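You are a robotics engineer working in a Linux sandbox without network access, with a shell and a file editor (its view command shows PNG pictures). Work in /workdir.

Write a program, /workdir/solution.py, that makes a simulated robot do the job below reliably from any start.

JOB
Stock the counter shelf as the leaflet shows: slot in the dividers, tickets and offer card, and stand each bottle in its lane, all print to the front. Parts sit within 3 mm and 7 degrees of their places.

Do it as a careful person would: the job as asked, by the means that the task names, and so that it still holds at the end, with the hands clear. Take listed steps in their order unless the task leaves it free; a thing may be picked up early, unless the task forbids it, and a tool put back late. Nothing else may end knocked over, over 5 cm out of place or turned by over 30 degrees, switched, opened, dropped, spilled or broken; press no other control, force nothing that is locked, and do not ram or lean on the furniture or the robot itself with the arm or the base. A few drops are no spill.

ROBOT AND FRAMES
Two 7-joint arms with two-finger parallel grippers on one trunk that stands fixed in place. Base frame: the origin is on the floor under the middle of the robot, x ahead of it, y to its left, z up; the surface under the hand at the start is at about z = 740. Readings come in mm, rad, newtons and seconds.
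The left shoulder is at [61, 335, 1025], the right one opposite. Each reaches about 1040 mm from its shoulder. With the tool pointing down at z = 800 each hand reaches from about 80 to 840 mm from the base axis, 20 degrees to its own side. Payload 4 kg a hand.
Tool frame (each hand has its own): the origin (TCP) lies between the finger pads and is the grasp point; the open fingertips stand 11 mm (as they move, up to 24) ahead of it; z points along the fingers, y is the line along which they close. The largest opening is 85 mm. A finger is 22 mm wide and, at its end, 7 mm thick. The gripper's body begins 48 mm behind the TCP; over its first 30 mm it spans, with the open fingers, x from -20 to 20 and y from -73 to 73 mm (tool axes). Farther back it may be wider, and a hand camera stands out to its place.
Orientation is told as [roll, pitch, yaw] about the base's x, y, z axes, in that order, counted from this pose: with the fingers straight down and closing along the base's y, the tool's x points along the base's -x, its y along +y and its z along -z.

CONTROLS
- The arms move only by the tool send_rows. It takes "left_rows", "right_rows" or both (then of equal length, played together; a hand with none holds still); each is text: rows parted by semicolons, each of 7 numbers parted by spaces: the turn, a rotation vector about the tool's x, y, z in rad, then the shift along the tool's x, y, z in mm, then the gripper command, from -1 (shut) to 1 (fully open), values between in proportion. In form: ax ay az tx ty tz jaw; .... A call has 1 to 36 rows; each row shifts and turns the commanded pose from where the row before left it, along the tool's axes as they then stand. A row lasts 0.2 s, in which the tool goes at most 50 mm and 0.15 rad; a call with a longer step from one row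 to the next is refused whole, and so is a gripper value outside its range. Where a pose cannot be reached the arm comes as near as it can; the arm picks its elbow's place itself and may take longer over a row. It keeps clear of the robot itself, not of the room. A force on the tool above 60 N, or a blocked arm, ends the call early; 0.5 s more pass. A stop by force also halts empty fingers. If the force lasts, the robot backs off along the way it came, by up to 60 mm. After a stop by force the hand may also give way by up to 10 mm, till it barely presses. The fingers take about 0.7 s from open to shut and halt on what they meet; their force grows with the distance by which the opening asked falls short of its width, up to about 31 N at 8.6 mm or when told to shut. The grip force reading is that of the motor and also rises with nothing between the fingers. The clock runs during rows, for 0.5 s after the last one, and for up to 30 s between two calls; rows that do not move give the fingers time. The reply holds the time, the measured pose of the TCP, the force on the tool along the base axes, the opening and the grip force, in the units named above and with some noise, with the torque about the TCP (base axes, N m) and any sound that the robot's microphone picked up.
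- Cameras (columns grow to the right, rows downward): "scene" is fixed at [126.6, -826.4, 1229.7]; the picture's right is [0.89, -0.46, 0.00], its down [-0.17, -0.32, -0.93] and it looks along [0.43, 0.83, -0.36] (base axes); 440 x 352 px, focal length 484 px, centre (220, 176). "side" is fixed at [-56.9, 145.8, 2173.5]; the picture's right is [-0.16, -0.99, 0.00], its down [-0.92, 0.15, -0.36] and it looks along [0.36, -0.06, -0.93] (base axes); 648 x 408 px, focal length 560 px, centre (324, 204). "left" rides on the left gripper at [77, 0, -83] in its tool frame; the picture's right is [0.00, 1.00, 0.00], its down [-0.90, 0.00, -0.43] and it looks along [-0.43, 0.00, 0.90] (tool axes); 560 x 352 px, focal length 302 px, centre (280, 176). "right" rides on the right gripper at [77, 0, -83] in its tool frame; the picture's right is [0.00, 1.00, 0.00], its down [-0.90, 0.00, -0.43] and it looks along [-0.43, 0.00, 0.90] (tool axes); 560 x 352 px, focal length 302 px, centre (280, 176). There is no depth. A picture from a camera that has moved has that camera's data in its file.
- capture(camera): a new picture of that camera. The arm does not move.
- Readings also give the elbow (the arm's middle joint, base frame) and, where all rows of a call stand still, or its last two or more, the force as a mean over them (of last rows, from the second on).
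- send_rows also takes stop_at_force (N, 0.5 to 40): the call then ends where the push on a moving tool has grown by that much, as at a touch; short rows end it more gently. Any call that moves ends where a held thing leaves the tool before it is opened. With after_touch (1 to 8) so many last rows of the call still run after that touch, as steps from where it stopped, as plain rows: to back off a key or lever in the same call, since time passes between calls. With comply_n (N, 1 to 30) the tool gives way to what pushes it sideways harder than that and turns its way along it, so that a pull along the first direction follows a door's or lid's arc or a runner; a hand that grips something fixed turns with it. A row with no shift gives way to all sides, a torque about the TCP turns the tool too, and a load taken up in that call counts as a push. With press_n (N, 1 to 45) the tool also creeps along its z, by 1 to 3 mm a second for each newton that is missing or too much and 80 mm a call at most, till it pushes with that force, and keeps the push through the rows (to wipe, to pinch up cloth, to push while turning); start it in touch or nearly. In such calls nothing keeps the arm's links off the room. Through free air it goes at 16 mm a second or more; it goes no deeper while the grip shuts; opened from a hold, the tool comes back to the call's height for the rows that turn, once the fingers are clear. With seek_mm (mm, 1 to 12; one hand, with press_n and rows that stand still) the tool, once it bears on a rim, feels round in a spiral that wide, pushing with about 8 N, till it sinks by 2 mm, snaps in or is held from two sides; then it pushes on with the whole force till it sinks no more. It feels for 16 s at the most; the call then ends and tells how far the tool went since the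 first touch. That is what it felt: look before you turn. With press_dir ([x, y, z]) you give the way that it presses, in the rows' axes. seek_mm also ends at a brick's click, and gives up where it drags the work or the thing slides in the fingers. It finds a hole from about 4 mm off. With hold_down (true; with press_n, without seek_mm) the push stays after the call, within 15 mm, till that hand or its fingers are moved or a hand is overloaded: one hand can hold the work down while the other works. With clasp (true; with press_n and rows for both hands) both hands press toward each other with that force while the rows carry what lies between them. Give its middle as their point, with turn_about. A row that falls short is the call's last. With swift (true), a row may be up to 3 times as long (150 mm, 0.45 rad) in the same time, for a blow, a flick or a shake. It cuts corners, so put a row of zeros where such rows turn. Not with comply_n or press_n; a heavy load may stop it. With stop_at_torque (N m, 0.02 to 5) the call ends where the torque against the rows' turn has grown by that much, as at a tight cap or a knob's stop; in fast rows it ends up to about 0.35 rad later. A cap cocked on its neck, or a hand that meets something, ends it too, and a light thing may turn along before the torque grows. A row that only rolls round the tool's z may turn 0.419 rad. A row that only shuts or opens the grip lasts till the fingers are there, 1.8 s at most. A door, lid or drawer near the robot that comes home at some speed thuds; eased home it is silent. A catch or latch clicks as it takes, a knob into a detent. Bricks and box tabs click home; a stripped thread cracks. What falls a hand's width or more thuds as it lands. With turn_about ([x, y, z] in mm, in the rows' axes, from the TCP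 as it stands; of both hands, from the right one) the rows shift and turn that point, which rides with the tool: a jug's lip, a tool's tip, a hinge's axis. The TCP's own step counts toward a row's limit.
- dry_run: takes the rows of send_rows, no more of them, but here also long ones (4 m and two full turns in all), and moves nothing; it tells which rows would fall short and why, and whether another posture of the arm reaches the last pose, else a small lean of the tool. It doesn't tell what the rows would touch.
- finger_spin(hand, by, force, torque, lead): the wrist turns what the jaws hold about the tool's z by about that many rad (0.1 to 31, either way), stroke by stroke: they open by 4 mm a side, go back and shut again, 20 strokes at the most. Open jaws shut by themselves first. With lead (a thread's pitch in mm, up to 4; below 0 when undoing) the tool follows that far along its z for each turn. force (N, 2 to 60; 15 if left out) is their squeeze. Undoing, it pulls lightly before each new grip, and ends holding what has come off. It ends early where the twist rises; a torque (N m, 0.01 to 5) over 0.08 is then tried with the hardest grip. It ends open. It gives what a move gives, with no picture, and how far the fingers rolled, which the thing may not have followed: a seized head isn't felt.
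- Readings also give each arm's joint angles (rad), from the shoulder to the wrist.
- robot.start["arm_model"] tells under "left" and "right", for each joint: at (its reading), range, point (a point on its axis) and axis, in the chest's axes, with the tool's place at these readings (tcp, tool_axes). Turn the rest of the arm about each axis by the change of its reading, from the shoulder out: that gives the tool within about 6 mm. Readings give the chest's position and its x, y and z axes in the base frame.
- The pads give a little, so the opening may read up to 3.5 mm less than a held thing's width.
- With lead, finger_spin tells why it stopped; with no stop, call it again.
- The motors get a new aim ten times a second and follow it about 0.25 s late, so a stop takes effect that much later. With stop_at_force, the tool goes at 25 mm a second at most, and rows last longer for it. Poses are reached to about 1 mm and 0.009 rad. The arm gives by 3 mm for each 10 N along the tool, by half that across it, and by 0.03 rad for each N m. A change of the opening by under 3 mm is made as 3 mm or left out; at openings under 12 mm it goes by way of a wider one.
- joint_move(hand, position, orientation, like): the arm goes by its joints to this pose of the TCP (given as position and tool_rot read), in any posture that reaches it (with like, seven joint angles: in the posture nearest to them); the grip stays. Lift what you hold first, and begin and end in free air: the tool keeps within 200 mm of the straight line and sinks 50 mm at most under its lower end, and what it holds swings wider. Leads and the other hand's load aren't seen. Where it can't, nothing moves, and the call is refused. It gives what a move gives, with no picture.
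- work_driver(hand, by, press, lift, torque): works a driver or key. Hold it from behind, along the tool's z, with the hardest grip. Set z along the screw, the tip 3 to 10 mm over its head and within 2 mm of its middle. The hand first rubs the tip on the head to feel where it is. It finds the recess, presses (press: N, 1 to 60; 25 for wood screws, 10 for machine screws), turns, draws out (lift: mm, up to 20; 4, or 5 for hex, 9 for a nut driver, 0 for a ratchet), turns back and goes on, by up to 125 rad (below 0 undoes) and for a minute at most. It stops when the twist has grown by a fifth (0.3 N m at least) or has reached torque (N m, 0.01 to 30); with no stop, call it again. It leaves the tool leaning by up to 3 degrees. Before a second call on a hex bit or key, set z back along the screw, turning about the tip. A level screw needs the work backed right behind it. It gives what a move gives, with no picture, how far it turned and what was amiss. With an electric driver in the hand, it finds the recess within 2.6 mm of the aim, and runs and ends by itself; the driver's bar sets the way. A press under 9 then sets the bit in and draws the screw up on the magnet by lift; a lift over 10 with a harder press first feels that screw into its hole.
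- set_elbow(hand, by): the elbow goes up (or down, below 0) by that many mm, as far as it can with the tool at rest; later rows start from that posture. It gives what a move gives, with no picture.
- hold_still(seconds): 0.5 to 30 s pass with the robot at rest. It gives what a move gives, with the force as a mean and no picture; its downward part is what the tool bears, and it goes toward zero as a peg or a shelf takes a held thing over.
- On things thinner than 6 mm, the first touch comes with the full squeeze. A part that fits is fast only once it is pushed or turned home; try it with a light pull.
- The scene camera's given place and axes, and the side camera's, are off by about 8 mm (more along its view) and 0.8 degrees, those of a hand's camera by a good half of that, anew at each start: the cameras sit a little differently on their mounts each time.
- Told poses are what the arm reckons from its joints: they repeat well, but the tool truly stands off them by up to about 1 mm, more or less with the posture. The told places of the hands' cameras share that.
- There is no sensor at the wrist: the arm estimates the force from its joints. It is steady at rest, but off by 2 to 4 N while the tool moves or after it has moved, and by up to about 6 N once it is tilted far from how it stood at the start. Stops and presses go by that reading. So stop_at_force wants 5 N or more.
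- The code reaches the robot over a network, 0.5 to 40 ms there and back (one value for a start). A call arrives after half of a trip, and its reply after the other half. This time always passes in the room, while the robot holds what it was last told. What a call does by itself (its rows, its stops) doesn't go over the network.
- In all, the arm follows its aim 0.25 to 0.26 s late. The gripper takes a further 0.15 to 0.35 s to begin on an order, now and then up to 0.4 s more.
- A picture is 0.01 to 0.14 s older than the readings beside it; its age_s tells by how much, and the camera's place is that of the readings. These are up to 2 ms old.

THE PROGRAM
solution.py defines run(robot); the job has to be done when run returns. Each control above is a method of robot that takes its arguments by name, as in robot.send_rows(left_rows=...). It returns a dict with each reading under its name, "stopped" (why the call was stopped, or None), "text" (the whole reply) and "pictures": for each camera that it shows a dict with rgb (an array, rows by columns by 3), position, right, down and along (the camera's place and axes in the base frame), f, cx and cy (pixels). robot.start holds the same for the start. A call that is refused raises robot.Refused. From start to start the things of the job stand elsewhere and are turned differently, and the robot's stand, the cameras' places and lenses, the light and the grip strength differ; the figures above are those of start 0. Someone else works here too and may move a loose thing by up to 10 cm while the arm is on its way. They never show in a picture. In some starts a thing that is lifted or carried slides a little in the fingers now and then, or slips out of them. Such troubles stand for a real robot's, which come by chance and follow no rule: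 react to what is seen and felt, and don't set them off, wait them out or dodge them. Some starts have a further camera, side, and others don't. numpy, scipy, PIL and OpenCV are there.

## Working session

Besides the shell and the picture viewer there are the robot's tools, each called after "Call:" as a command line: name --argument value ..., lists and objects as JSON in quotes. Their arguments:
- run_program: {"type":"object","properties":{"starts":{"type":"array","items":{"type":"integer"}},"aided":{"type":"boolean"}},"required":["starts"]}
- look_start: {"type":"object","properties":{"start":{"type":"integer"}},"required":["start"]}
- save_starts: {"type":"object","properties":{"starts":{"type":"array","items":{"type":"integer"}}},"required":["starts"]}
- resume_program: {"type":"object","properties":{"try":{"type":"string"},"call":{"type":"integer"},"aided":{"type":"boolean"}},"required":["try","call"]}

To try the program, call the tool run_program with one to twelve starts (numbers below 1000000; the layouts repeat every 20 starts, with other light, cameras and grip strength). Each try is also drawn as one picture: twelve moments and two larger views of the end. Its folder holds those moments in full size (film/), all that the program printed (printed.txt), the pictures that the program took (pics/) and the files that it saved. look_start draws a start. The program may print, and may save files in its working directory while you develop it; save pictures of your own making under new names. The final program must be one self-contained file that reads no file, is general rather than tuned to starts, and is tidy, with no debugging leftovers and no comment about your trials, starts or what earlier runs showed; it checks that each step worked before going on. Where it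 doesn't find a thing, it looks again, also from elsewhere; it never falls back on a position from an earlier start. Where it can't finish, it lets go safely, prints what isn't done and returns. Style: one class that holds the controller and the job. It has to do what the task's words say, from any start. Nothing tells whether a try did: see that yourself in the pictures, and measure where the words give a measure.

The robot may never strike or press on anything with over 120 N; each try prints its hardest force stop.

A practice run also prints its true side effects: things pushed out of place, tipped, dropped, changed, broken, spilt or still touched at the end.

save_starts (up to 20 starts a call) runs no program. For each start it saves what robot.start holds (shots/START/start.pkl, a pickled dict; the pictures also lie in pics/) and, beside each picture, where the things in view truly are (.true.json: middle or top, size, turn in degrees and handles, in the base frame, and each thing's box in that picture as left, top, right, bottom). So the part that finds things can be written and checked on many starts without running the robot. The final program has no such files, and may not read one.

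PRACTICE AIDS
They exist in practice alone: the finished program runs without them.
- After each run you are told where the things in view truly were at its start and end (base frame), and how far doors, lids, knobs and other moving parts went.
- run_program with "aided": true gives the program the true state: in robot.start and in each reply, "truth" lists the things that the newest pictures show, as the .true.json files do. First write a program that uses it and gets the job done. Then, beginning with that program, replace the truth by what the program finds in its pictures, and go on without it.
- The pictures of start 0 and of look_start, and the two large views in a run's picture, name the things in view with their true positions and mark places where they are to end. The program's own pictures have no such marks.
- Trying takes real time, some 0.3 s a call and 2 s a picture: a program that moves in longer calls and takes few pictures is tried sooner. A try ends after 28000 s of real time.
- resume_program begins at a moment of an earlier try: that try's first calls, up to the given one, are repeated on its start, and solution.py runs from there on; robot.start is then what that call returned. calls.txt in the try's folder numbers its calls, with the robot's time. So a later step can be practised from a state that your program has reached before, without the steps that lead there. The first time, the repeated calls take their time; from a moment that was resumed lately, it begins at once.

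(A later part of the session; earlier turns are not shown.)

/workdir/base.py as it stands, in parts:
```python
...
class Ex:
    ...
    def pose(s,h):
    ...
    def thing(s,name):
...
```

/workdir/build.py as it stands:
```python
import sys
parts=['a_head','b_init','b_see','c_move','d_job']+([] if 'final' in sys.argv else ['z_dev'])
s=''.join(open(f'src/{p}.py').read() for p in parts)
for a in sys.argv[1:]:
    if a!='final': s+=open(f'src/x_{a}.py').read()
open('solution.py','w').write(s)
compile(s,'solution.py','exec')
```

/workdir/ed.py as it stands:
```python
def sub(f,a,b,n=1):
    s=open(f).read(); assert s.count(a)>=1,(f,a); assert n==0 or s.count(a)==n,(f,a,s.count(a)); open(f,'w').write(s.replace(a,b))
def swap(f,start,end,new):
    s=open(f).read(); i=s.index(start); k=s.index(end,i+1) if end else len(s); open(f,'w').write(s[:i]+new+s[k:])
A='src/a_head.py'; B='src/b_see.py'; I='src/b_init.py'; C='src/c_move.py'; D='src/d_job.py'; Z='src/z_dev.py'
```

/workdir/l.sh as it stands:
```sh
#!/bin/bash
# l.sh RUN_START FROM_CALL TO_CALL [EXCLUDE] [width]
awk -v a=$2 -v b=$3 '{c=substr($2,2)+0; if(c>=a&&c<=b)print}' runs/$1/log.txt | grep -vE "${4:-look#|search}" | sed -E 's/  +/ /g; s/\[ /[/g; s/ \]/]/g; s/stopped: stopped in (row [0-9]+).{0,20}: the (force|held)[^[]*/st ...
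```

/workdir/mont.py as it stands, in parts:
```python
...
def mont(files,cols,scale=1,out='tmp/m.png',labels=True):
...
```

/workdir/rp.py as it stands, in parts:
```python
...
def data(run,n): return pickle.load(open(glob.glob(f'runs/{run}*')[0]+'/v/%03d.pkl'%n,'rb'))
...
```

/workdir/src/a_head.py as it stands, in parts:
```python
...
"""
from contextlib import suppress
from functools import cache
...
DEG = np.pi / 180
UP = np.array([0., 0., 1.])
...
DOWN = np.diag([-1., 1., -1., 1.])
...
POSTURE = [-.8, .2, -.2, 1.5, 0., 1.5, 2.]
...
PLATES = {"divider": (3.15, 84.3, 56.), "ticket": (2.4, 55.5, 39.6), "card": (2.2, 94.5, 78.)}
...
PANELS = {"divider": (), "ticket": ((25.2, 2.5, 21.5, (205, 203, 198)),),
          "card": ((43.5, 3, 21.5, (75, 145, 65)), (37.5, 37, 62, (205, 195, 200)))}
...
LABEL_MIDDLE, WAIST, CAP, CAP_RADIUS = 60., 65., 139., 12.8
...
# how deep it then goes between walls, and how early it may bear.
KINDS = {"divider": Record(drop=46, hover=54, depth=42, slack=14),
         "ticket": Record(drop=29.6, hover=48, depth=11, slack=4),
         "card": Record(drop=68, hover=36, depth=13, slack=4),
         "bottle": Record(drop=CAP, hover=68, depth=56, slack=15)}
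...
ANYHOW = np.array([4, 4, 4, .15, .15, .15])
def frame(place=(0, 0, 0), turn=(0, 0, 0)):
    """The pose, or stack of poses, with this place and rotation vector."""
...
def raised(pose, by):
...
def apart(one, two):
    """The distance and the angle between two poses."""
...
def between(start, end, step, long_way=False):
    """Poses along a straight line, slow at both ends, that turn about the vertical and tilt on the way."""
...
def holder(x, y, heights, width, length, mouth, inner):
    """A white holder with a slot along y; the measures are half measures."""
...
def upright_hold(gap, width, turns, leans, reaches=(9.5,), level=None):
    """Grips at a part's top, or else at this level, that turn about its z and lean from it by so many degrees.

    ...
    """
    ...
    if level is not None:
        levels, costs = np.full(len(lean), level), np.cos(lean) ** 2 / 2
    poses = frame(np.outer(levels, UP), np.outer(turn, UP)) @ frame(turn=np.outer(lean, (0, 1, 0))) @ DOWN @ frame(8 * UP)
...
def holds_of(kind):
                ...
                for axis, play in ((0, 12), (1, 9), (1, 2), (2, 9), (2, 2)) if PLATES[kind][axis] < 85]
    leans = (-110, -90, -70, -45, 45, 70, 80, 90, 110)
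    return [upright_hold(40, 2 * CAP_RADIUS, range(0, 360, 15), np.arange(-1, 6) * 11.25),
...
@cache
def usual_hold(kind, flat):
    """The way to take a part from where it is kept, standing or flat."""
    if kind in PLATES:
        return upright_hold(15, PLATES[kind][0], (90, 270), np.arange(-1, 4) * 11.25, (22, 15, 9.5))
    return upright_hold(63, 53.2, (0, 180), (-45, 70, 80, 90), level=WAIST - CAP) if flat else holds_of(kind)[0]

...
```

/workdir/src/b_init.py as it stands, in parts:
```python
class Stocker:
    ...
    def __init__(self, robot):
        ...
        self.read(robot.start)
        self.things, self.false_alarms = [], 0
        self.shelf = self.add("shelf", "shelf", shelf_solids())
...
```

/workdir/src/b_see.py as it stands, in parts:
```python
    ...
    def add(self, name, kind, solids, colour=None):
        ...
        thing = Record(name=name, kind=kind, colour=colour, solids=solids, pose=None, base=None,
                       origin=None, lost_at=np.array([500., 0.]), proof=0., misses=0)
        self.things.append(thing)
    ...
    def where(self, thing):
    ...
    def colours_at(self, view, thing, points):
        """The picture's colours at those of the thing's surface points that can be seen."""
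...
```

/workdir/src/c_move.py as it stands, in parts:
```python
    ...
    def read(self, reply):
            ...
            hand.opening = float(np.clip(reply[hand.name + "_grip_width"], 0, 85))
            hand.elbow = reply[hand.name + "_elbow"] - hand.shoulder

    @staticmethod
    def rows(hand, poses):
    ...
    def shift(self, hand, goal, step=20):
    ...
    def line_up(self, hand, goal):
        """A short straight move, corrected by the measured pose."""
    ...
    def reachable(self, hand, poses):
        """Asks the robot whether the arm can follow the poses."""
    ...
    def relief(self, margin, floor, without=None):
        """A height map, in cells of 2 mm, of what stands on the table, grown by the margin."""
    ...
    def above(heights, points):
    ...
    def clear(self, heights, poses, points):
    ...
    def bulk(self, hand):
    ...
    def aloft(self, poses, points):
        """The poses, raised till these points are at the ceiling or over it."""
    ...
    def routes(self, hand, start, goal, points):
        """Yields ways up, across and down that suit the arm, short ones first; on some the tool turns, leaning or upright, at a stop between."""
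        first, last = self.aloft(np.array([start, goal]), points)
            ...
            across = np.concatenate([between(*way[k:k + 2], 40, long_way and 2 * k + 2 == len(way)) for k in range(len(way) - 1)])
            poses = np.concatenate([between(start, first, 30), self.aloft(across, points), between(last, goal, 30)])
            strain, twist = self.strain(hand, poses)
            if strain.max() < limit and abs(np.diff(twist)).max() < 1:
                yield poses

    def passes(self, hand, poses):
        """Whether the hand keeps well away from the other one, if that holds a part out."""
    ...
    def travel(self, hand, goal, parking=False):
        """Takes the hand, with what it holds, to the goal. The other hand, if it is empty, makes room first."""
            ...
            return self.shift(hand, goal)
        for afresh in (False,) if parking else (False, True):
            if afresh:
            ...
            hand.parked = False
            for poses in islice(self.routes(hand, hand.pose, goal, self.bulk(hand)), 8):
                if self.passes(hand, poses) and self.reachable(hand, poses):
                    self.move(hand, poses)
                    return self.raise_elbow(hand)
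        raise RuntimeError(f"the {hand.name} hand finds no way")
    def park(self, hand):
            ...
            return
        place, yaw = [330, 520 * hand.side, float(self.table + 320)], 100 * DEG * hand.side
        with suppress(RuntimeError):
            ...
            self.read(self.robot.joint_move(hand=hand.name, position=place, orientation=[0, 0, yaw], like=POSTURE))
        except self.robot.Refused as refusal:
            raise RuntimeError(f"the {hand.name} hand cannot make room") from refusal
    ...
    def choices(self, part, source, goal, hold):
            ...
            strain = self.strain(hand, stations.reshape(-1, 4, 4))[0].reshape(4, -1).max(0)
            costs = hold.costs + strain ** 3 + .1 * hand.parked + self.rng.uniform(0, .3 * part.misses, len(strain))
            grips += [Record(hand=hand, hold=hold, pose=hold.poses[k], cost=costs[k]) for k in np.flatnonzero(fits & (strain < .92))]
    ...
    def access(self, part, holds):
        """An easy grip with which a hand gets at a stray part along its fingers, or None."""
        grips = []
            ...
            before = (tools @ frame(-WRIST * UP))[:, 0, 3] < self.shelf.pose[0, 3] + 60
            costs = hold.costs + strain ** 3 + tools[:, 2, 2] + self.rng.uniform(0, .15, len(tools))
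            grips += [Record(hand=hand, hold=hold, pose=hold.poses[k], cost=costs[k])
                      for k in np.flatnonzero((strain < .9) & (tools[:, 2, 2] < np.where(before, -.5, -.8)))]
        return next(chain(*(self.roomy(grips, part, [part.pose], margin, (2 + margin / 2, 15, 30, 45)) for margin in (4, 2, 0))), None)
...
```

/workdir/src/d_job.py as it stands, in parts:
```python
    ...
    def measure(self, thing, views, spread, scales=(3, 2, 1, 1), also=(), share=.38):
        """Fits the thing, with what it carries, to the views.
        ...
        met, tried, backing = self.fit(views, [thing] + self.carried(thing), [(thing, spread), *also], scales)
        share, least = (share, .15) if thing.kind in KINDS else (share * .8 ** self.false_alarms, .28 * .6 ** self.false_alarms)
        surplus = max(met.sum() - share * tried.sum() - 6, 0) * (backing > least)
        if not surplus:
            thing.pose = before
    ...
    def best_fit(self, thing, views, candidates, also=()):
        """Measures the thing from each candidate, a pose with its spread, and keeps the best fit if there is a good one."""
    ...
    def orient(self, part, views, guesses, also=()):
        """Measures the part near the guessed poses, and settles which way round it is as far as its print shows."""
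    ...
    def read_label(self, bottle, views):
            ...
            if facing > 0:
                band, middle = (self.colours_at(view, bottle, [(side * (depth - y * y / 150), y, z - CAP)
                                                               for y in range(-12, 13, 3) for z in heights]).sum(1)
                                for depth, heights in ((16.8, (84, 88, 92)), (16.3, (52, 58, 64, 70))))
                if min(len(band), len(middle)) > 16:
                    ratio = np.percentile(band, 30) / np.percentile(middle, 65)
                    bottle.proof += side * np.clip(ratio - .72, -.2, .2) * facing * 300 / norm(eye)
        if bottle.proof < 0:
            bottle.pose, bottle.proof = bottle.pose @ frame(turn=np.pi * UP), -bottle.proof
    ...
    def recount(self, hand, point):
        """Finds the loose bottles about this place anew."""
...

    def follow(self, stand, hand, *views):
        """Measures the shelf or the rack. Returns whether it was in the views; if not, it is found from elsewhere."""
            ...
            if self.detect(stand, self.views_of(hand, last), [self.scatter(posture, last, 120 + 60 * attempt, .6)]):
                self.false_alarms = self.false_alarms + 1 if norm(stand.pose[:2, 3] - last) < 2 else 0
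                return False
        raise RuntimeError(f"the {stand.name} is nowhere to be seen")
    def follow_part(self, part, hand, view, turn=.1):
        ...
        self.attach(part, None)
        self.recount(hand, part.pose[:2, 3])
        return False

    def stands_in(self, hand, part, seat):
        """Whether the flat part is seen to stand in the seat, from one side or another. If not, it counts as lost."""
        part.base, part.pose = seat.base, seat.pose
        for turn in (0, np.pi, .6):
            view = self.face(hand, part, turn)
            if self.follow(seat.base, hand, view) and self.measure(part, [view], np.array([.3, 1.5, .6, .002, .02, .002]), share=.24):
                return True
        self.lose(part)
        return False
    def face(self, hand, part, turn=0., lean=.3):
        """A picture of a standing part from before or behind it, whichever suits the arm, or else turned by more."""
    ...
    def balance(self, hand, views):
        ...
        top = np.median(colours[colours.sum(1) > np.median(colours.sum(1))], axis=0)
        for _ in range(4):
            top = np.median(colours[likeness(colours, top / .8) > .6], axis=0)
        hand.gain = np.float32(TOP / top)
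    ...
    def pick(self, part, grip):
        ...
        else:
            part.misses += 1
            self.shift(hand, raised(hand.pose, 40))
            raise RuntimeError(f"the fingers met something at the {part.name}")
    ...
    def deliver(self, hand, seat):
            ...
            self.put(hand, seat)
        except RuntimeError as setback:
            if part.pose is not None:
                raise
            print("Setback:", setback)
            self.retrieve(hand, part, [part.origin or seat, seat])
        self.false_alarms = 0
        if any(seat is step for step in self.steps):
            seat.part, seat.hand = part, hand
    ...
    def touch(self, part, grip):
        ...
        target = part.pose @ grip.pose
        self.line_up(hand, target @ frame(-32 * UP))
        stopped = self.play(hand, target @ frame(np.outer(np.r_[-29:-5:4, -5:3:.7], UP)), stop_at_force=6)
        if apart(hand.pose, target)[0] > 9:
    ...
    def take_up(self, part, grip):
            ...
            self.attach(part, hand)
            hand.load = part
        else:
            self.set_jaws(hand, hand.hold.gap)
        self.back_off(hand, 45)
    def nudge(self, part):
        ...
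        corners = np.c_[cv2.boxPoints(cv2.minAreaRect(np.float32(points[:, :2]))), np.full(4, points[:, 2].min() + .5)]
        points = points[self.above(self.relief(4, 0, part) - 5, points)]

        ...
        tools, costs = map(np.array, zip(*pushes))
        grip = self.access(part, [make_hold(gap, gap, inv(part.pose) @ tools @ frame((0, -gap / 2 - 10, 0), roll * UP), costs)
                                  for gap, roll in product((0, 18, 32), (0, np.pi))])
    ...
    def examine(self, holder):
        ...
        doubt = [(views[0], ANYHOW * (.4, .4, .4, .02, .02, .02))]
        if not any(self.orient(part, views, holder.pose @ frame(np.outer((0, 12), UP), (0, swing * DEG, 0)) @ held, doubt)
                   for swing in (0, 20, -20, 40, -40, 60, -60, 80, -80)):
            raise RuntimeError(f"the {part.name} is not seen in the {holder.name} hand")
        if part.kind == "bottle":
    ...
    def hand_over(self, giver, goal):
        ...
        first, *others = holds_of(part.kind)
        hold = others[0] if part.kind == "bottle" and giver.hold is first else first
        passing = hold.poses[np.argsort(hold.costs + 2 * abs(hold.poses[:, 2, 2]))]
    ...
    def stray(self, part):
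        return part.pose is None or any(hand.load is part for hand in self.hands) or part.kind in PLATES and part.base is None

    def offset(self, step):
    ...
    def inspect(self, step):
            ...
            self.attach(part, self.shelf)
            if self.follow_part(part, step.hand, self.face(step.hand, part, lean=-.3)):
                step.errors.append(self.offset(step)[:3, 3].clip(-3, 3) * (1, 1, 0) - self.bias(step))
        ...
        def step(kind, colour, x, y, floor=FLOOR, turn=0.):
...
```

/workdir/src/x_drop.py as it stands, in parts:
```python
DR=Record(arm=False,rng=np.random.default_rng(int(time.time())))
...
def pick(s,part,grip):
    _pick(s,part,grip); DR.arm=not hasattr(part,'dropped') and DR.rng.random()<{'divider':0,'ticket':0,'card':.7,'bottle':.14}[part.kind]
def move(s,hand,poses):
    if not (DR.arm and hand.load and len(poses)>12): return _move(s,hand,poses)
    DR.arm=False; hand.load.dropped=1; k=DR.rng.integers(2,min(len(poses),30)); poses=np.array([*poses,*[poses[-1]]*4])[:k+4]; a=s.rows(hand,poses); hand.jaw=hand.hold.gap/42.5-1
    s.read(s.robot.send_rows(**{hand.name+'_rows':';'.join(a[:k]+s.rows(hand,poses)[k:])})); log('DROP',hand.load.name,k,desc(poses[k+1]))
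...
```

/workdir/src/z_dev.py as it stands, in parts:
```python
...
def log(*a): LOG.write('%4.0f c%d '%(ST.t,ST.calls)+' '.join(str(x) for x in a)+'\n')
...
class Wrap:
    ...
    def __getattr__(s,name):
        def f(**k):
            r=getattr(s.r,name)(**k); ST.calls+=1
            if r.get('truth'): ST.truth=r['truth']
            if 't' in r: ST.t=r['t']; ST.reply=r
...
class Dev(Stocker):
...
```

```bash
cd /workdir && grep -E -B3 -A2 "hand fell short" runs/03[23]_*/log.txt | grep -v "fit \|search" | sed -E 's/runs.//; s/.log.txt//; s/  +/ /g; s/\[ /[/g' | cut -c1-170; grep -c "not seen in the right" runs/03[23]_*/log.txt | grep -v :0;  for s in 71 72; do grep -E "DROP card|LOCATE card" runs/033_start$s/log.txt | head -2 | cut -c1-140; done
```

```text
032_start57- 424 c210 LOCATE divider 3 None [267.3 253.1 776.3] y-173.8 t11.2 slope 79 Terr [0.3 0.1 0.3] 0 tt169 #42
032_start57- 452 c219 look#43 right [231.9 291.4 819.7] y-83.8 t0.2 w 31.5 q567 [0.7 1.3 0. ] model 0.2 s0.57
032_start57: 453 c220 PRINT Setback: the right hand fell short by 12 mm
032_start57- 468 c228 look#44 left [288.7 202.4 953.6] y51.7 t0.5 w 84.8 q567 [0.1 0.9 1.7] model -1.4 s0.00
032_start57- 472 c231 look#45 left [368.7 202.4 954.7] y126.9 t0.4 w 84.8 q567 [0.2 1. 0.3] model -0.3 s0.00
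--
032_start68-1273 c712 held w 25.6 T?
032_start68-1273 c713 DRY left hand would fall short: row 24, 25, 26, 27, 28, 29, 30 (row 24: joint 1 at its end (1 is at the shoulder); short by 9.0 mm and 0.035 rad; an
032_start68:1284 c716 PRINT Setback: the left hand fell short by 109 mm
032_start68:1286 c718 PRINT Setback: the left hand fell short by 23 mm
032_start68-1286 c719 DRY left hand would fall short: row 7, 8, 9, 11 (row 7: joint 1 at its end (1 is at the shoulder); short by 2.0 mm and 0.07 rad; another posture of 
032_start68-1286 c720 DRY left hand would fall short: row 2, 7, 9, 10 (row 2: joint 1 at its end (1 is at the shoulder); short by 20.0 mm and 0.0 rad; another posture of 
--
033_start76- 336 c156 TOUCH left gap 65.0 tilt 1 at [-0.1 -0.1 1.2] F [-2.9, 2.9, 5.3] Terr [0.7 0.4 0.4] 180 tt89
033_start76- 340 c158 TAKEN (56.4, 20.6) 56.4 True
033_start76: 365 c166 PRINT Setback: the left hand fell short by 402 mm
033_start76- 384 c172 look#30 right [424.1 -170.4 1057.5] y82.8 t80.5 w 85.0 q [-0.8 0.6 -0.5 2.1 -1.1 1.3 -0.9] model -0.9 s0.00
033_start76- 384 c173 look#31 left [435.9 11.4 1038.3] y-88.6 t68.6 w 56.4 q [-2.6 -0.6 -2.4 2. -1.5 1.6 -0.8] model 0.9 s0.00
runs/032_start62/log.txt:12
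runs/033_start73/log.txt:8
2033 c1124 DROP card 0 9 [ 412.8   83.6 1000.6] y93.0 t168.7
2070 c1144 LOCATE card 0 None [422.  69. 772.] y3.1 t38.3 slope 52 Terr [-0. -0.  1.] 0 tt38 #154
1405 c761 DROP card 0 16 [ 641.7  -74.5 1010.5] y-88.2 t157.5
1474 c793 LOCATE card 0 None [766.2 -75.1 739.9] y29.7 t89.4 slope 1 Terr [-0.8 -1.1 -1.1] -0 tt90 #106
```

```bash
cd /workdir && sed -n '682,688p' runs/033_start75/calls.txt; cat > solution.py <<'E'
import numpy as np
def run(robot):
    s=robot.start; print(s['left_position'],s['left_tool_rot'],s['left_joint angles'])
    for place,yaw in (([330,520,1060],100),([330,520,1085],100),([330,520,1120],100),([400,450,1120],100)):
        try:
            r=robot.joint_move(hand='left',position=place,orientation=[0,0,np.radians(yaw)],like=[-.8,.2,-.2,1.5,0,1.5,2.]); print(place,r['left_joint angles'],r['left_grip_width'],r['t']); break
        except robot.Refused as e: print(place,e)
E
```

```text
682 1223.5 s dry_run
683 1223.5 s dry_run
684 1228.2 s send_rows
685 1230.1 s send_rows
686 1230.2 s dry_run
687 1237.9 s send_rows
688 1240.0 s send_rows
```

Call:
resume_program --try "033_start75" --call 685 --aided true

```text
start 75: the program ran to its end; ended at 1238 s after 3 calls; force stops 0; side effects: small bath is still touched; picture: runs/035_start75/film.png
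truly, at the start (base frame, mm): counter shelf middle [502.0, 32.0, 827.0], turned -96.0 degrees; shelf divider middle [302.0, 166.0, 776.0], turned -95.0 degrees; shelf divider middle [339.0, 163.0, 776.0], turned -95.0 degrees; shelf divider middle [293.0, 64.0, 776.0], turned -95.0 degrees; shelf divider middle [331.0, 61.0, 776.0], turned -95.0 degrees; shelf ticket middle [317.0, -120.0, 768.0], turned -95.0 degrees; shelf ticket middle [285.0, -37.0, 768.0], turned -95.0 degrees; shelf ticket middle [358.0, -83.0, 768.0], turned -95.0 degrees; shelf ticket middle [279.0, -117.0, 768.0], turned -95.0 degrees; shelf ticket middle [323.0, -40.0, 768.0], turned -95.0 degrees; special offer card middle [373.0, 109.0, 787.0], turned -95.0 degrees; small toilet gel bottle middle [331.0, -263.0, 819.0], turned 175.0 degrees; small toilet gel bottle middle [410.0, -360.0, 819.0], turned 102.0 degrees; small floor cleaner bottle middle [326.0, -349.0, 819.0], turned -23.0 degrees; small floor cleaner bottle middle [517.0, -287.0, 819.0], turned 73.0 degrees; small dish liquid bottle middle [431.0, -274.0, 819.0], turned -6.0 degrees
truly, at the end (base frame, mm): counter shelf middle [502.0, 32.0, 827.0], turned -96.0 degrees; shelf divider middle [491.0, -70.0, 776.0], turned -6.0 degrees; shelf divider middle [513.0, 133.0, 776.0], turned -6.0 degrees; shelf divider middle [499.0, -2.0, 776.0], turned -6.0 degrees; shelf divider middle [505.0, 65.0, 776.0], turned -6.0 degrees; shelf ticket middle [450.0, 175.0, 768.0], turned -96.0 degrees; shelf ticket middle [443.0, 106.0, 768.0], turned -96.0 degrees; shelf ticket middle [436.0, 38.0, 768.0], turned -96.0 degrees; shelf ticket middle [422.0, -97.0, 768.0], turned -96.0 degrees; shelf ticket middle [429.0, -29.0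, 768.0], turned -96.0 degrees; special offer card middle [373.0, 109.0, 787.0], turned -95.0 degrees; small toilet gel bottle middle [388.0, -93.0, 758.0], turned 174.0 degrees; small toilet gel bottle middle [537.0, 165.0, 823.0], turned -96.0 degrees; small floor cleaner bottle middle [326.0, -349.0, 819.0], turned -23.0 degrees; small floor cleaner bottle middle [530.0, 96.0, 823.0], turned -96.0 degrees; small dish liquid bottle middle [523.0, 30.0, 823.0], turned -95.0 degrees
[329.7, 520.2, 1132.5] [0.004, -0.002, 1.746] [1.859, -0.028, 2.517, 1.56, 0.019, 1.562, 2.056]
[330, 520, 1060] it found no way there; nothing moved
[330, 520, 1085] it found no way there; nothing moved
[330, 520, 1120] [1.189, -0.044, 1.794, 1.613, 0.045, 1.517, 1.998] 25.6 1238.0
```

```bash
cd /workdir && export OMP_NUM_THREADS=1 OPENBLAS_NUM_THREADS=1; python -c "
from rp import *
ims=[data('033_start75',n)['rgb'][:,:,::-1] for n in (99,100)]+[data('033_start71',n)['rgb'][:,:,::-1] for n in (153,154)]+[data('033_start72',n)['rgb'][:,:,::-1] for n in (105,106)]
mont(ims,2,1,'tmp/m.png')"; ./l.sh 033_start75 754 890 "search|fit|w 8[45]" 100
```

```text
c758 look#100 right [394.9 7.9 808.4] y-6.0 t0.2 w 31.7 q [0.3 0.8 -0.7 1.7 0.7 0.9 1.7] model 1.9 s
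c762 stop row 5 force [39.6, 31.7] [[395.8, 8.5, 785.9]]
c763 PRINT Setback: the fingers met something at the blue bottle 5
c782 LOCATE blue bottle 5 blue [386.6 -109.1 758.2] y-95.9 t90.6 slope 12 Terr [0.1 -1.2 0.1] 0 tt90
c787 look#107 right [401.6 -1.6 809.6] y-6.0 t0.2 w 17.6 q [0.3 0.8 -0.7 1.7 0.7 0.9 1.7] model 2.0 
c791 stop row 5 force [39.6, 17.6] [[402.2, 0.5, 786.7]]
c792 PRINT Setback: the fingers met something at the blue bottle 5
c811 LOCATE blue bottle 5 blue [386.6 -110. 758.7] y-95.8 t90.5 slope 11 Terr [0.1 -1.1 0.5] 0 tt90 
c816 look#114 right [400.9 -10.8 811.3] y-5.7 t0.1 w 0.0 q [0.3 0.8 -0.7 1.7 0.7 0.9 1.7] model 2.0 
c820 TOUCH right gap 0 tilt 0 at [0.4 0.1 1.2] F [-1.9, -0.5, 3.4] Terr [0. 3.2 -0.] 0 tt90
c843 LOCATE blue bottle 5 blue [384.5 -130. 758.5] y-94.9 t90.4 slope 12 Terr [-0.2 -1.1 0.4] 0 tt90
c848 look#121 right [396.2 -31.2 809.4] y-5.0 t0.3 w 0.0 q [0.3 0.8 -0.7 1.8 0.7 0.8 1.7] model 2.0 
c852 stop row 6 force [39.6, 0.0] [[397.7, -30.2, 783.6]]
c853 PRINT Setback: the fingers met something at the blue bottle 5
c872 LOCATE blue bottle 5 blue [384.9 -132.2 758.8] y-95.2 t90.5 slope 9 Terr [0.3 -0.3 0.7] -0 tt90
c880 look#128 left [398.1 -32.8 811.1] y-5.5 t0.3 w 0.0 q [0.4 0.9 -0.8 1.6 0.7 1. 1.8] model -2.1 s
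c884 stop row 6 force [0.0, 85.1] [[398.6, -33.2, 785.3]]
c885 PRINT Setback: the fingers met something at the blue bottle 5
```

View /workdir/tmp/m.png

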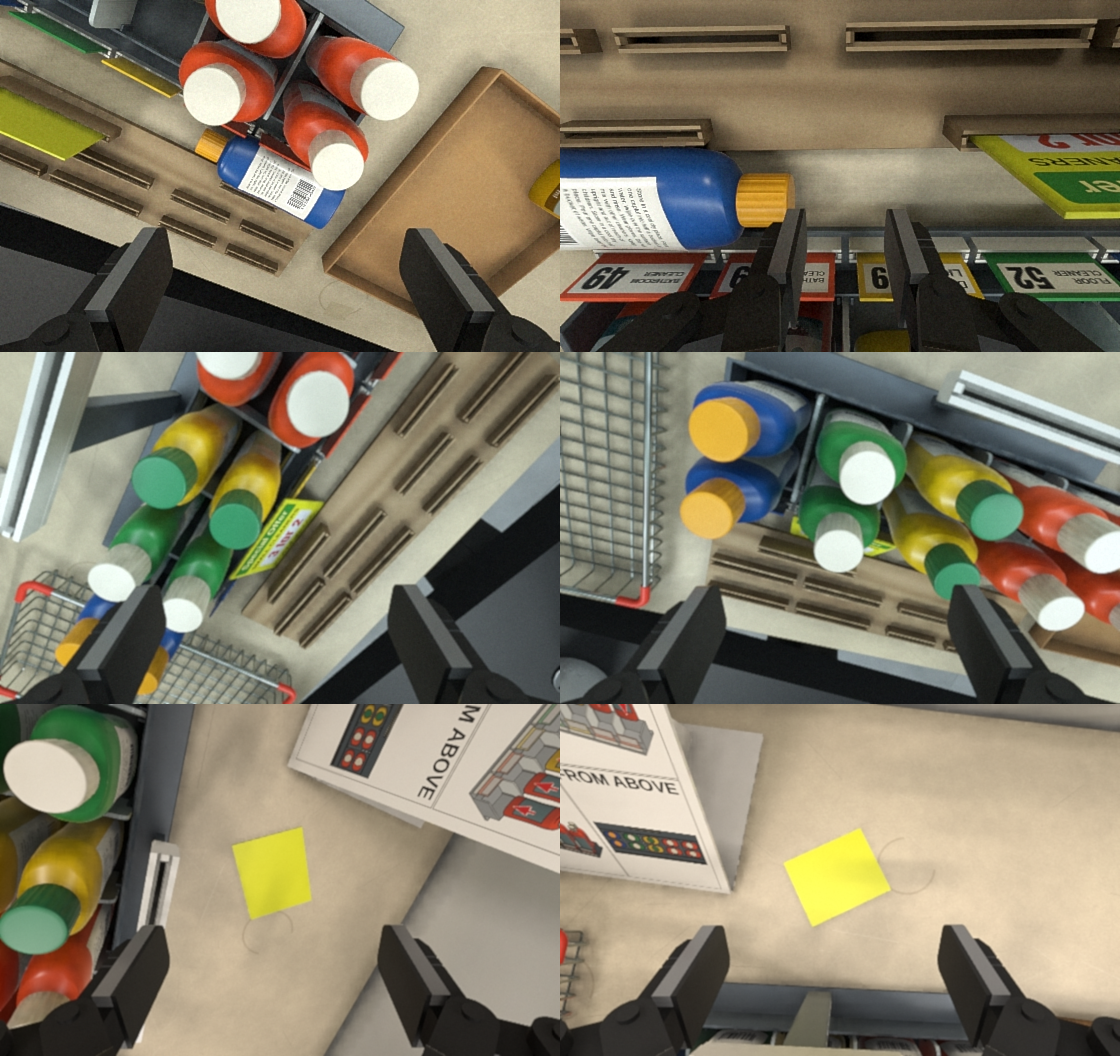

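```bash
cd /workdir && python - <<'E'
import re,glob
for f in sorted(glob.glob('runs/0[23]*_*/log.txt')):
    L=open(f).read().split('\n'); pick=None
    for i,l in enumerate(L):
        if ' PICK ' in l: pick=l
        if 'has lost its part' in l and pick and re.search('card|bottle',pick):
            nxt=[x for x in L[i+1:] if re.search('PICK|LOCATE|INSPECT|END',x)][:1]
            st=[x for x in L[i-3:i] if 'stopped' in x][-1:]
            c=lambda s:re.sub(r' +',' ',re.sub(r'\.\d','',re.sub(r'^ *\d+ c\d+ | grip.*|Terr.*|bottle |None |PICK ','',s)))
            n=0
            for x in L[i+1:]:
                if 'INSPECT' in x and 'True' in x: break
                n+='Setback' in x
            print(f[5:8]+f[14:16],c(pick),'@',c(st[0].split('[[')[-1])[:-2] if st else '','->',c(nxt[0]) if nxt else '',n)
E
```

```text
03031 red 9 red left 06 [483 -46 887] y3 t0 @ 481, -46, 1025 -> INSPECT red 9 False [-1 -2 -0] [ 0. 0. -0] T? real 3273 cpu 149 0
03040 red 8 red left 07 [586 314 760] y-81 t90 @ 578, 382, 872 -> red 4 red left 07 [507 301 760] y-81 t90 1
03040 red 4 red left 07 [507 301 760] y-81 t90 @ 497, 371, 927 -> red 8 red left 07 [587 318 761] y-81 t90 0
03040 red 3 red left 01 [346 278 760] y-81 t90 @ 337, 348, 899 -> red 3 red left 07 [349 285 761] y-82 t90 0
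03041 red 8 red left 05 [690 299 761] y-96 t90 @ 700, 364, 871 -> red 8 red left 08 [693 300 762. ] y-96 t90 14
03043 blue 5 blue right 06 [ 386 -336 882] y22 t0 @ 382, -340, 978 -> blue 5 blue right 05 [ 386 -336 882] y24 t0 1
03043 blue 5 blue right 05 [ 386 -336 882] y24 t0 @ 383, -342, 979 -> blue 5 blue right 05 [ 386 -334 882] y26 t0 0
03043 red 8 red left 01 [390 271 883] y-100 t0 @ 311, 252, 814 -> LOCATE red 9 red [316 255 761] y-82 t90 slope 0 T? #142 0
03049 red 8 red left 00 [638 335 882] y-80 t0 @ 635, 343, 992 -> red 8 red left 07 [638 334 883] y-80 t0 0
03141 red 3 red left 04 [448. 327 761] y-96 t90 @ 455, 395, 897 -> red 3 red left 07 [448 333 762] y-98 t90 0
03142 red 9 red right 05 [ 628 -103. 887] y5 t0 @ 623, -104, 996 -> INSPECT red 9 True [ 0 1. -1] [ 0. -0. 0] T? real 2870 cpu 115 0
03142 blue 0 blue left 06 [562 160 887] y10 t0 @ 560, 161, 1004 -> INSPECT blue 0 True [-1 0 -0] [0. 0. 4]  0
03156 red 9 red left 06 [679 296 760] y-92 t90 @ 684, 364, 865 -> red 9 red left 08 [680 301 761] y-91 t90 0
03156 red 8 red left 01 [519 369 882] y-100 t0 @ 523, 374, 987 -> red 8 red left 09 [514 369 882] y-106 t0 11
03256 blue 5 blue right 04 [ 616 -319 882] y-100 t0 @ 613, -312, 986 -> blue 5 blue right 04 [ 613 -322 883. ] y-96 t0 0
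03257 green 1 green left 09 [505 142 887] y-7 t0 @ 506, 143, 992 -> INSPECT green 1 True [-1. -1 -0] [ 0. 0. -0]  0
03257 red 3 red left 07 [361. 418. 882] y-100 t0 @ 362, 420, 972 -> red 3 red left 00 [362 417 882] y-100 t0 0
03261 green 1 green left 00 [604 87 887. ] y0 t0 @ 598, 88, 994 -> INSPECT green 1 False [-1 2 -0] [ 0. -0. 4]  0
03262 red 9 red right 04 [471 254 761] y-85 t90 @ 476, -9, 1132 -> LOCATE red 9 red [531 18 803] y-2 t66 slope 24 T? #59 14
03264 yellow 7 yellow right 06 [ 451 -262 882] y127 t0 @ 455, -267, 988 -> yellow 7 yellow right 04 [ 451 -260 882] y128 t0 0
03265 red 3 red right 08 [ 563 -173 887] y-13 t0 @ 560, -173, 994 -> INSPECT red 3 False [ 1 -2. -1. ] [ 0. 0. -0] T? real 4195 cpu 121 0
03266 blue 0 blue right 07 [ 528 -290 882] y33 t0 @ 523, -298, 966 -> blue 0 blue right 08 [ 529 -290 882] y35 t0 0
03266 green 6 green right 06 [ 694 -251 882] y-21 t0 @ 684, -251, 986 -> INSPECT green 6 False [0. 0. 0.] [0. 0. 0.] real 3343 cpu 111 0
03266 yellow 2 yellow right 02 [ 610 -271 881] y142 t0 @ 615, -278, 977 -> yellow 2 yellow right 04 [ 608 -272 881] y140 t0 0
03267 red 8 red left 07 [609 283 762. ] y-88 t89 @ 607, 351, 904 -> red 8 red left 09 [606 292 762] y-88 t90 0
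03363 red 4 red left 03 [473 267 883] y-100 t0 @ 478, 271, 987 -> red 4 red left 09 [475 267 882] y-102 t0 0
03370 blue 0 blue right 03 [ 420 -270 881] y32 t0 @ 415, -278, 964 -> blue 0 blue right 05 [ 421 -269 883] y32 t0 0
03370 red 4 red left 01 [371. 427 762] y88 t90 @ 369, 356, 942 -> LOCATE red 9 red [297 318 777] y-62 t73 slope 21 T? #98 1
03370 card 0 left 00 [369 103 816] y9 t0 @ 620, 67, 973 -> LOCATE card 0 [642 47 742] y-18 t89 slope 1  2
03370 card 0 left 00 [369 103 816] y9 t0 @ 657, 104, 773 -> LOCATE card 0 [651 78 742] y-14 t89 slope 1  1
03377 card 0 left 00 [338 174 816] y1 t0 @ 338, 174, 928 -> card 0 left 00 [338 175 816] y1 t0 0
```

```bash
cd /workdir && python - <<'E'
import re,glob,collections
R=collections.defaultdict(list)
for f in sorted(glob.glob('runs/03[0-3]_*/log.txt')):
    k=None
    for l in open(f):
        m=re.search(r'(PICK|LOCATE) (\w+ )?(divider|ticket|card|bottle)',l)
        if m: k=m[3]; R[k].append([f[5:8]+f[14:16]])
        m=re.search(r'LOWER ([-\d.]+)',l)
        if m: R[k][-1].append(round(float(m[1])))
for k,v in R.items(): print(k,len(v),*[' '.join(map(str,x))+';' for x in v if len(x)>1 and max(x[1:])>3])
E
./l.sh 033_start73 0 3000 "search|look#|fit shelf|fit rack" 120 | grep -n -m1 "does not go" ; ./l.sh 033_start73 0 3000 "search|look#|fit shelf|fit rack" 110 | grep -E "divider|LOWER|EXAM" | grep -B14 -A8 -m1 "does not go"
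```

```text
divider 226 03041 39 0; 03046 12; 03150 5; 03154 38 0; 03157 6; 03256 5; 03260 4; 03263 11; 03269 38 0; 03362 6; 03363 39 3; 03373 26 27 46 40 40 40 38 36 36 46 44 43 40 39 38 34 32 1; 03376 4;
ticket 246 03031 5 5 0; 03040 4; 03044 6 6 0; 03047 10 0 10 0 0; 03049 5 5 0; 03141 7 7 0; 03142 5 5 0; 03150 11 0 0; 03150 10 0 0; 03153 4; 03154 11 0 0; 03155 10 0 0; 03157 11 0 0; 03257 4; 03257 10 0 0; 03264 4; 03264 4; 03266 5 5 0; 03267 10 0 0; 03267 4 4 0; 03370 9 -1 -1; 03370 6 0 11 0 0; 03374 9 1 0; 03375 9 0 -1; 03377 11 0 0;
bottle 782 03031 5; 03040 6; 03043 4; 03044 4; 03046 5; 03046 4; 03048 5; 03049 6; 03049 4; 03141 5; 03150 6; 03151 5; 03152 4; 03152 4; 03153 5; 03155 6; 03156 6; 03156 10 11 9 12 10 11 15 18 19 21 27 26 26 31 33; 03159 6; 03159 9; 03256 8; 03256 4; 03256 5; 03256 6; 03261 5; 03261 7; 03262 34 34 34 34 34 34 34 34; 03263 5; 03263 4; 03264 5; 03264 4; 03265 5; 03265 8; 03265 4; 03266 9; 03266 4; 03266 5; 03267 9; 03268 5; 03269 4; 03269 4; 03362 4; 03362 4; 03363 4; 03370 5; 03370 6; 03372 4; 03373 19 27 27 27 27 30 26 27 24 21 3; 03373 56 56 0; 03373 5; 03373 55 57 1; 03373 56 56 0; 03373 28 28 28 27 28 27 27 30 0; 03373 56 56 56 56 56 56 1; 03375 4; 03376 5; 03377 7; 03377 5; 03377 4;
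card 72 03150 5 6 0; 03151 13 0 13 0 12 0 12 1 12 1 1; 03257 12 1 1;
100:c233 PRINT Setback: the divider 0 does not go into its place
c104 fit divider 3 96/98 b0.92 d [-0. 0.8 0.1] [0. 0.1 0.] Terr [-0.2 0.2 0.3] -1 tt0
c104 INSPECT divider 3 True [-0. 0.8 0.1] [0. 0.1 0.] Terr [-0.2 0.2 0.3] -1 tt0 real 804 cpu 99
c104 PICK divider 2 None right 0.00 [331. 55.6 794.2] y-6.7 t0.0 grip [0. 3.3 4.7] y-90.0 t11.2
c125 LOWER -0.5 Terr [0.1 0.4 -0.3] 0 tt0
c130 fit divider 2 101/105 b0.73 d [0. -0.4 -0.1] [-0. 0.5 -0.] Terr [-0.2 0.1 0.1] 0 tt0
c130 INSPECT divider 2 True [0. -0.4 -0.1] [-0. 0.5 -0.] Terr [-0.2 0.1 0.1] 0 tt0 real 899 cpu 100
c130 PICK divider 0 None right 0.00 [343.2 157. 794.] y-6.8 t0.0 grip [0. 0. 3.1] y-90.0 t0.0
c154 LOWER 26.1 Terr [-1.1 0.3 26.3] -0 tt1
c167 LOWER 27.3 Terr [-0.8 0.5 27.5] 1 tt0
c180 LOWER 46.3 Terr [0.4 0.6 27.5] 0 tt3
c193 LOWER 40.5 Terr [0.2 1.4 27.7] 0 tt3
c210 LOWER 40.5 Terr [5.2 2.2 28.7] -0 tt12
c220 LOWER 40.1 Terr [7.1 1.4 28.4] 0 tt15
c233 LOWER 38.4 Terr [6.8 1.4 28.6] -0 tt16
c233 PRINT Setback: the divider 0 does not go into its place
c242 fit divider 0 84/217 b0.28 d [-1.2 0.7 -2.9] [0.8 -1. 1.9] [534.7 33.3 990.7] y84.1 t48.5 Terr [-9.9 -19.
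c242 fit divider 0 80/209 b0.08 d [-0.2 2.5 -8.5] [-0.3 3.4 0.5] [539.6 46.6 979.9] y-97.1 t50.9 Terr [-4.8 -5
c242 fit divider 0 84/208 b0.15 d [-2.3 -3. 8.4] [0.1 -3.5 -0.6] [543.5 74.2 957.3] y82.6 t129.0 Terr [-4.3 -5
c242 fit divider 0 82/231 b0.53 d [-0.6 -1.3 0.1] [-5.9 2.4 -0.6] [536.3 41.1 985.8] y-108.5 t51.2 Terr [-3.8 
c242 fit divider 0 86/231 b0.51 d [0.4 1.1 -0.3] [6.1 -2.4 -0.3] [536.5 41.2 985.5] y71.8 t51.2 Terr [-3.6 -12
c242 fit divider 0 101/250 b0.55 d [0.4 4.9 -0.3] [-6.3 -2. -2.5] [548. 64.8 961.5] y73.9 t129.4 Terr [-3.8 -1
c242 fit divider 0 96/242 b0.52 d [-0.6 -5. 0.4] [6. 2.1 -3.] [548.2 65.1 960.8] y-106.1 t129.3 Terr [-3.7 -13
c242 fit divider 0 104/287 b0.19 d [1.8 -7. -4.1] [0.8 2.8 2.] [536. 44.6 979.6] y-128.8 t61.1 Terr [3. -12.5 
```

```bash
cd /workdir && rm -rf src_old033 && cp -r src src_old033 && cat > /tmp/e.py <<'E'
from ed import *
sub(A,'hover=54, depth=42, slack=14','hover=54, depth=42, slack=30')
sub(A,"levels, costs = np.full(len(lean), level), np.cos(lean) ** 2 / 2","levels, costs = np.full(len(lean), level), np.cos(lean) ** 2 / 2 + abs(CAP + level - WAIST) / 150")
swap(A,"    leans = (-110, -90","@cache\ndef usual_hold",'''    leans, around = (-110, -90, -70, -45, 45, 70, 80, 90, 110), range(0, 360, 15)
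    return [upright_hold(40, 2 * CAP_RADIUS, around, np.arange(-1, 6) * 11.25),
            upright_hold(63, 55.3, (0, 180), leans, level=WAIST - CAP), upright_hold(44, 33.2, (90, 270), leans, level=WAIST - CAP),
            upright_hold(31, 2 * CAP_RADIUS, around, (60, 75, 90, 105), level=4.)]


''')
sub(A,"upright_hold(63, 53.2, (0, 180), (-45","upright_hold(63, 55.3, (0, 180), (-45")
sub(A,"from contextlib import suppress","from collections import Counter\nfrom contextlib import suppress")
sub(I,"self.things, self.false_alarms = [], 0","self.things, self.false_alarms = [], Counter()")
sub(B,"proof=0., misses=0)","proof=0., misses=[])")
# moving
sub(C,'''            hand.elbow = reply[hand.name + "_elbow"] - hand.shoulder
''','''            hand.elbow = reply[hand.name + "_elbow"] - hand.shoulder
            hand.wound_up = abs(reply[hand.name + "_joint angles"][0]) > 1.9
''')
sub(C,'''            poses = np.concatenate([between(start, first, 30), self.aloft(across, points), between(last, goal, 30)])
            strain, twist = self.strain(hand, poses)
            if strain.max() < limit and abs(np.diff(twist)).max() < 1:
                yield poses
''','''            legs = np.concatenate([between(start, first, 30), self.aloft(across, points)]), between(last, goal, 30)
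            strain, twist = self.strain(hand, np.concatenate(legs))
            if strain.max() < limit and abs(np.diff(twist)).max() < 1:
                yield legs
''')
sub(C,'Yields ways up, across and down that suit the arm, short ones first; on some the tool turns, leaning or upright, at a stop between.',
 'Yields ways that suit the arm, short ones first, each as a leg up and across and a leg down.\n\n        On some the tool turns, leaning or upright, at a stop between.\n        ')
sub(C,"for afresh in (False,) if parking else (False, True):","for afresh in (False,) if parking else (hand.wound_up, True):")
sub(C,'''            for poses in islice(self.routes(hand, hand.pose, goal, self.bulk(hand)), 8):
                if self.passes(hand, poses) and self.reachable(hand, poses):
                    self.move(hand, poses)
''','''            for across, down in islice(self.routes(hand, hand.pose, goal, self.bulk(hand)), 8):
                poses = np.concatenate([across, down])
                if self.passes(hand, poses) and self.reachable(hand, poses):
                    self.move(hand, across)
                    if not np.allclose(across[-1], goal):
                        self.move(hand, down)
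''')
swap(C,"        place, yaw = [330, 520","        except self.robot.Refused as refusal",'''        yaw = 100 * DEG * hand.side
        poses = np.array([frame((360, 520 * hand.side, self.table + 320), yaw * UP) @ DOWN, hand.pose])
        rest, lifted = raised(self.aloft(raised(poses, -50), self.bulk(hand)), 50)
        try:
            self.travel(hand, rest, parking=True)
        except RuntimeError:
            self.shift(hand, raised(hand.pose, lifted[2, 3] - hand.pose[2, 3]))
        try:
            self.read(self.robot.joint_move(hand=hand.name, position=rest[:3, 3].tolist(), orientation=[0, 0, yaw], like=POSTURE))
''')
sub(C,"self.rng.uniform(0, .3 * part.misses, len(strain))","self.rng.uniform(0, .3 * len(part.misses), len(strain))")
sub(C,'''            costs = hold.costs + strain ** 3 + tools[:, 2, 2] + self.rng.uniform(0, .15, len(tools))
''','''            costs = hold.costs + strain ** 3 + tools[:, 2, 2] + self.rng.uniform(0, .15, len(tools))
            costs += sum(np.exp(-(norm(tools[:, :3, 3] - miss, axis=1) / 30) ** 2) for miss in part.misses)
''')
sub(C,"An easy grip with which a hand gets at a stray part along its fingers, or None.","An easy grip, away from those that have missed, with which a hand gets at a stray part along its fingers, or None.")
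# job
sub(D,'''        share, least = (share, .15) if thing.kind in KINDS else (share * .8 ** self.false_alarms, .28 * .6 ** self.false_alarms)
        surplus = max(met.sum() - share * tried.sum() - 6, 0) * (backing > least)
''','''        least, lenience = .15 if thing.kind in KINDS else .28, .8 ** self.false_alarms[thing.name]
        surplus = max(met.sum() - lenience * share * tried.sum() - 6, 0) * (backing > least * lenience ** 2.3)
''')
sub(D,'''                band, middle = (self.colours_at(view, bottle, [(side * (depth - y * y / 150), y, z - CAP)
                                                               for y in range(-12, 13, 3) for z in heights]).sum(1)
                                for depth, heights in ((16.8, (84, 88, 92)), (16.3, (52, 58, 64, 70))))
                if min(len(band), len(middle)) > 16:
                    ratio = np.percentile(band, 30) / np.percentile(middle, 65)
                    bottle.proof += side * np.clip(ratio - .72, -.2, .2) * facing * 300 / norm(eye)
''','''                band, below = (self.colours_at(view, bottle, [(side * (depth - abs(y) ** 3 / 2500), y, level + z - CAP)
                                                              for y in range(-20, 21, 2) for z in range(-6, 7, 2)]).sum(1)
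                               for depth, level in ((16.8, 89), (16.3, 70)))
                if min(len(band), len(below)) > 80:
                    ratio = np.percentile(band, 40) / np.percentile(below, 60)
                    bottle.proof += side * np.clip(ratio - .8, -.12, .12) * facing * 500 / norm(eye)
''')
sub(D,'''                self.false_alarms = self.false_alarms + 1 if norm(stand.pose[:2, 3] - last) < 2 else 0
''','''                self.note_alarm(stand, last)
''')
sub(D,'''    def follow(self, stand''','''    def note_alarm(self, thing, last):
        """Counts how often in a row a thing that seemed to have moved was found at its last place: its edges show poorly."""
        stayed = thing.pose is not None and norm(thing.pose[:2, 3] - last) < 2
        self.false_alarms[thing.name] = stayed * (self.false_alarms[thing.name] + 1)

    def follow(self, stand''')
sub(D,'''        self.recount(hand, part.pose[:2, 3])
        return False
''','''        last = part.pose[:2, 3]
        self.recount(hand, last)
        self.note_alarm(part, last)
        return False
''')
sub(D,'''        part.base, part.pose = seat.base, seat.pose
        for turn in (0, np.pi, .6):
            view = self.face(hand, part, turn)
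            if self.follow(seat.base, hand, view) and self.measure(part, [view], np.array([.3, 1.5, .6, .002, .02, .002]), share=.24):
''','''        part.base, part.pose = seat.base, seat.pose
        play, share = np.array([.3, 1.5, .6, .002, .02, .002]), .24 if PANELS[part.kind] else .55
        for turn in (0, np.pi, .6):
            view = self.face(hand, part, turn)
            if self.follow(seat.base, hand, view) and self.measure(part, [view], play, share=share):
''')
sub(D,"            part.misses += 1\n","            part.misses.append(target[:3, 3])\n")
sub(D,"        self.false_alarms = 0\n","        self.false_alarms.clear()\n        part.misses.clear()\n")
sub(D,'''        self.line_up(hand, target @ frame(-32 * UP))
''','''        part.misses.append(target[:3, 3])
        self.line_up(hand, target @ frame(-32 * UP))
''')
sub(D,'''            hand.load = part
        else:''','''            hand.load = part
            part.misses.clear()
        else:''')
sub(D,'''        points = points[self.above(self.relief(4''','''        standoff = 10 + min(np.ptp(points[:, 2]), 38) / 6
        points = points[self.above(self.relief(4''')
sub(D,"frame((0, -gap / 2 - 10, 0), roll * UP)","frame((0, -gap / 2 - standoff, 0), roll * UP)")
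sub(D,'''        if not any(self.orient(part, views, holder.pose @ frame(np.outer((0, 12), UP), (0, swing * DEG, 0)) @ held, doubt)
                   for swing in (0, 20, -20, 40, -40, 60, -60, 80, -80)):
''','''        self.best_fit(part, views, [(holder.pose @ frame(slide * UP, (0, swing * DEG, 0)) @ held, ANYHOW)
                                    for slide, swing in product((0, 12, 24), sorted(range(-80, 81, 20), key=abs))], doubt)
        if not self.orient(part, views, [self.where(part), holder.pose @ held], doubt):
''')
sub(D,'''part.kind == "bottle" and giver.hold is first else first''','''part.kind == "bottle" and giver.opening < first.most else first''')
sub(D,'''        return part.pose is None or any(hand.load is part for hand in self.hands) or part.kind in PLATES and part.base is None
''','''        """Whether the part cannot be taken in the usual way."""
        return (part.pose is None or part.kind in PLATES and part.base is None or len(part.misses) > 2
                or any(hand.load is part for hand in self.hands))
''')
sub(D,'''        for _ in range(4):
            if part.pose is None or apart(''','''        for turn in (0, np.pi, .8, -.8):
            if part.pose is None or apart(''')
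sub(D,"self.face(step.hand, part, lean=-.3)","self.face(step.hand, part, turn, -.3)")
sub('src/x_drop.py',"{'divider':0,'ticket':0,'card':.7,'bottle':.14}","{'divider':.12,'ticket':.12,'card':.4,'bottle':.12}")
sub('src/x_drop.py',"k=DR.rng.integers(2,min(len(poses),30))","k=DR.rng.integers(3,13)")
sub(Z,'''            r=getattr(s.r,name)(**k); ST.calls+=1
''','''            try: r=getattr(s.r,name)(**k); ST.calls+=1
            except s.Refused as e: log('REFUSED',name,str(e)[:100]); raise
''')
E
PYTHONPATH=. python /tmp/e.py && python build.py drop && grep -n "def park" -A22 src/c_move.py
```

```text
183:    def park(self, hand):
184-        """Takes the hand aside, and its arm into the posture that the planning counts on."""
185-        if hand.parked:
186-            return
187-        yaw = 100 * DEG * hand.side
188-        poses = np.array([frame((360, 520 * hand.side, self.table + 320), yaw * UP) @ DOWN, hand.pose])
189-        rest, lifted = raised(self.aloft(raised(poses, -50), self.bulk(hand)), 50)
190-        try:
191-            self.travel(hand, rest, parking=True)
192-        except RuntimeError:
193-            self.shift(hand, raised(hand.pose, lifted[2, 3] - hand.pose[2, 3]))
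194-        try:
195-            self.read(self.robot.joint_move(hand=hand.name, position=rest[:3, 3].tolist(), orientation=[0, 0, yaw], like=POSTURE))
196-        except self.robot.Refused as refusal:
197-            raise RuntimeError(f"the {hand.name} hand cannot make room") from refusal
198-        hand.parked = True
199-
200-    def meet(self, holder, poses, opening):
201-        """Holds the part out where the other hand can get to the first of these poses in its frame that is free.
202-
203-        Brings that hand there, but for the last 140 mm along its fingers, and returns the pose.
204-        """
205-        part, guest = holder.load, self.other(holder)
```

```bash
cd /workdir && cat > /tmp/e.py <<'E'
from ed import *
swap(C,"        if hand.parked:\n            return\n","        try:\n            self.read(self.robot.joint_move",'''        def high(pose):
            return raised(self.aloft(raised(pose, -50), self.bulk(hand)), 50)

        if hand.parked:
            return
        yaw, load = 100 * DEG * hand.side, hand.load
        rest = high(frame((360, 520 * hand.side, self.table + 320), yaw * UP) @ DOWN)
        try:
            self.travel(hand, rest, parking=True)
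        except RuntimeError:
            if hand.load is not load:
                raise
            self.shift(hand, high(hand.pose))
''')
sub(D,'''            except RuntimeError as setback:
                print("Setback:", setback)
        raise TimeoutError''','''            except (RuntimeError, self.robot.Refused) as setback:
                print("Setback:", setback)
        raise TimeoutError''')
E
PYTHONPATH=. python /tmp/e.py && python build.py drop && grep -n "misses" src/[abcd]_*.py | cut -c1-150; python -m pyflakes solution.py 2>/dev/null | head
```

```text
src/b_see.py:6:                       origin=None, lost_at=np.array([500., 0.]), proof=0., misses=[])
src/c_move.py:262:            costs = hold.costs + strain ** 3 + .1 * hand.parked + self.rng.uniform(0, .3 * len(part.misses), len(strain))
src/c_move.py:274:            costs += sum(np.exp(-(norm(tools[:, :3, 3] - miss, axis=1) / 30) ** 2) for miss in part.misses)
src/d_job.py:266:            part.misses.append(target[:3, 3])
src/d_job.py:350:        part.misses.clear()
src/d_job.py:376:        part.misses.append(target[:3, 3])
src/d_job.py:394:            part.misses.clear()
src/d_job.py:541:        for part in sorted(parts, key=lambda part: (part.misses // 2, lying(self.where(part)), apart(self.where(part), goal)[0])):
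src/d_job.py:553:        return (part.pose is None or part.kind in PLATES and part.base is None or len(part.misses) > 2
```

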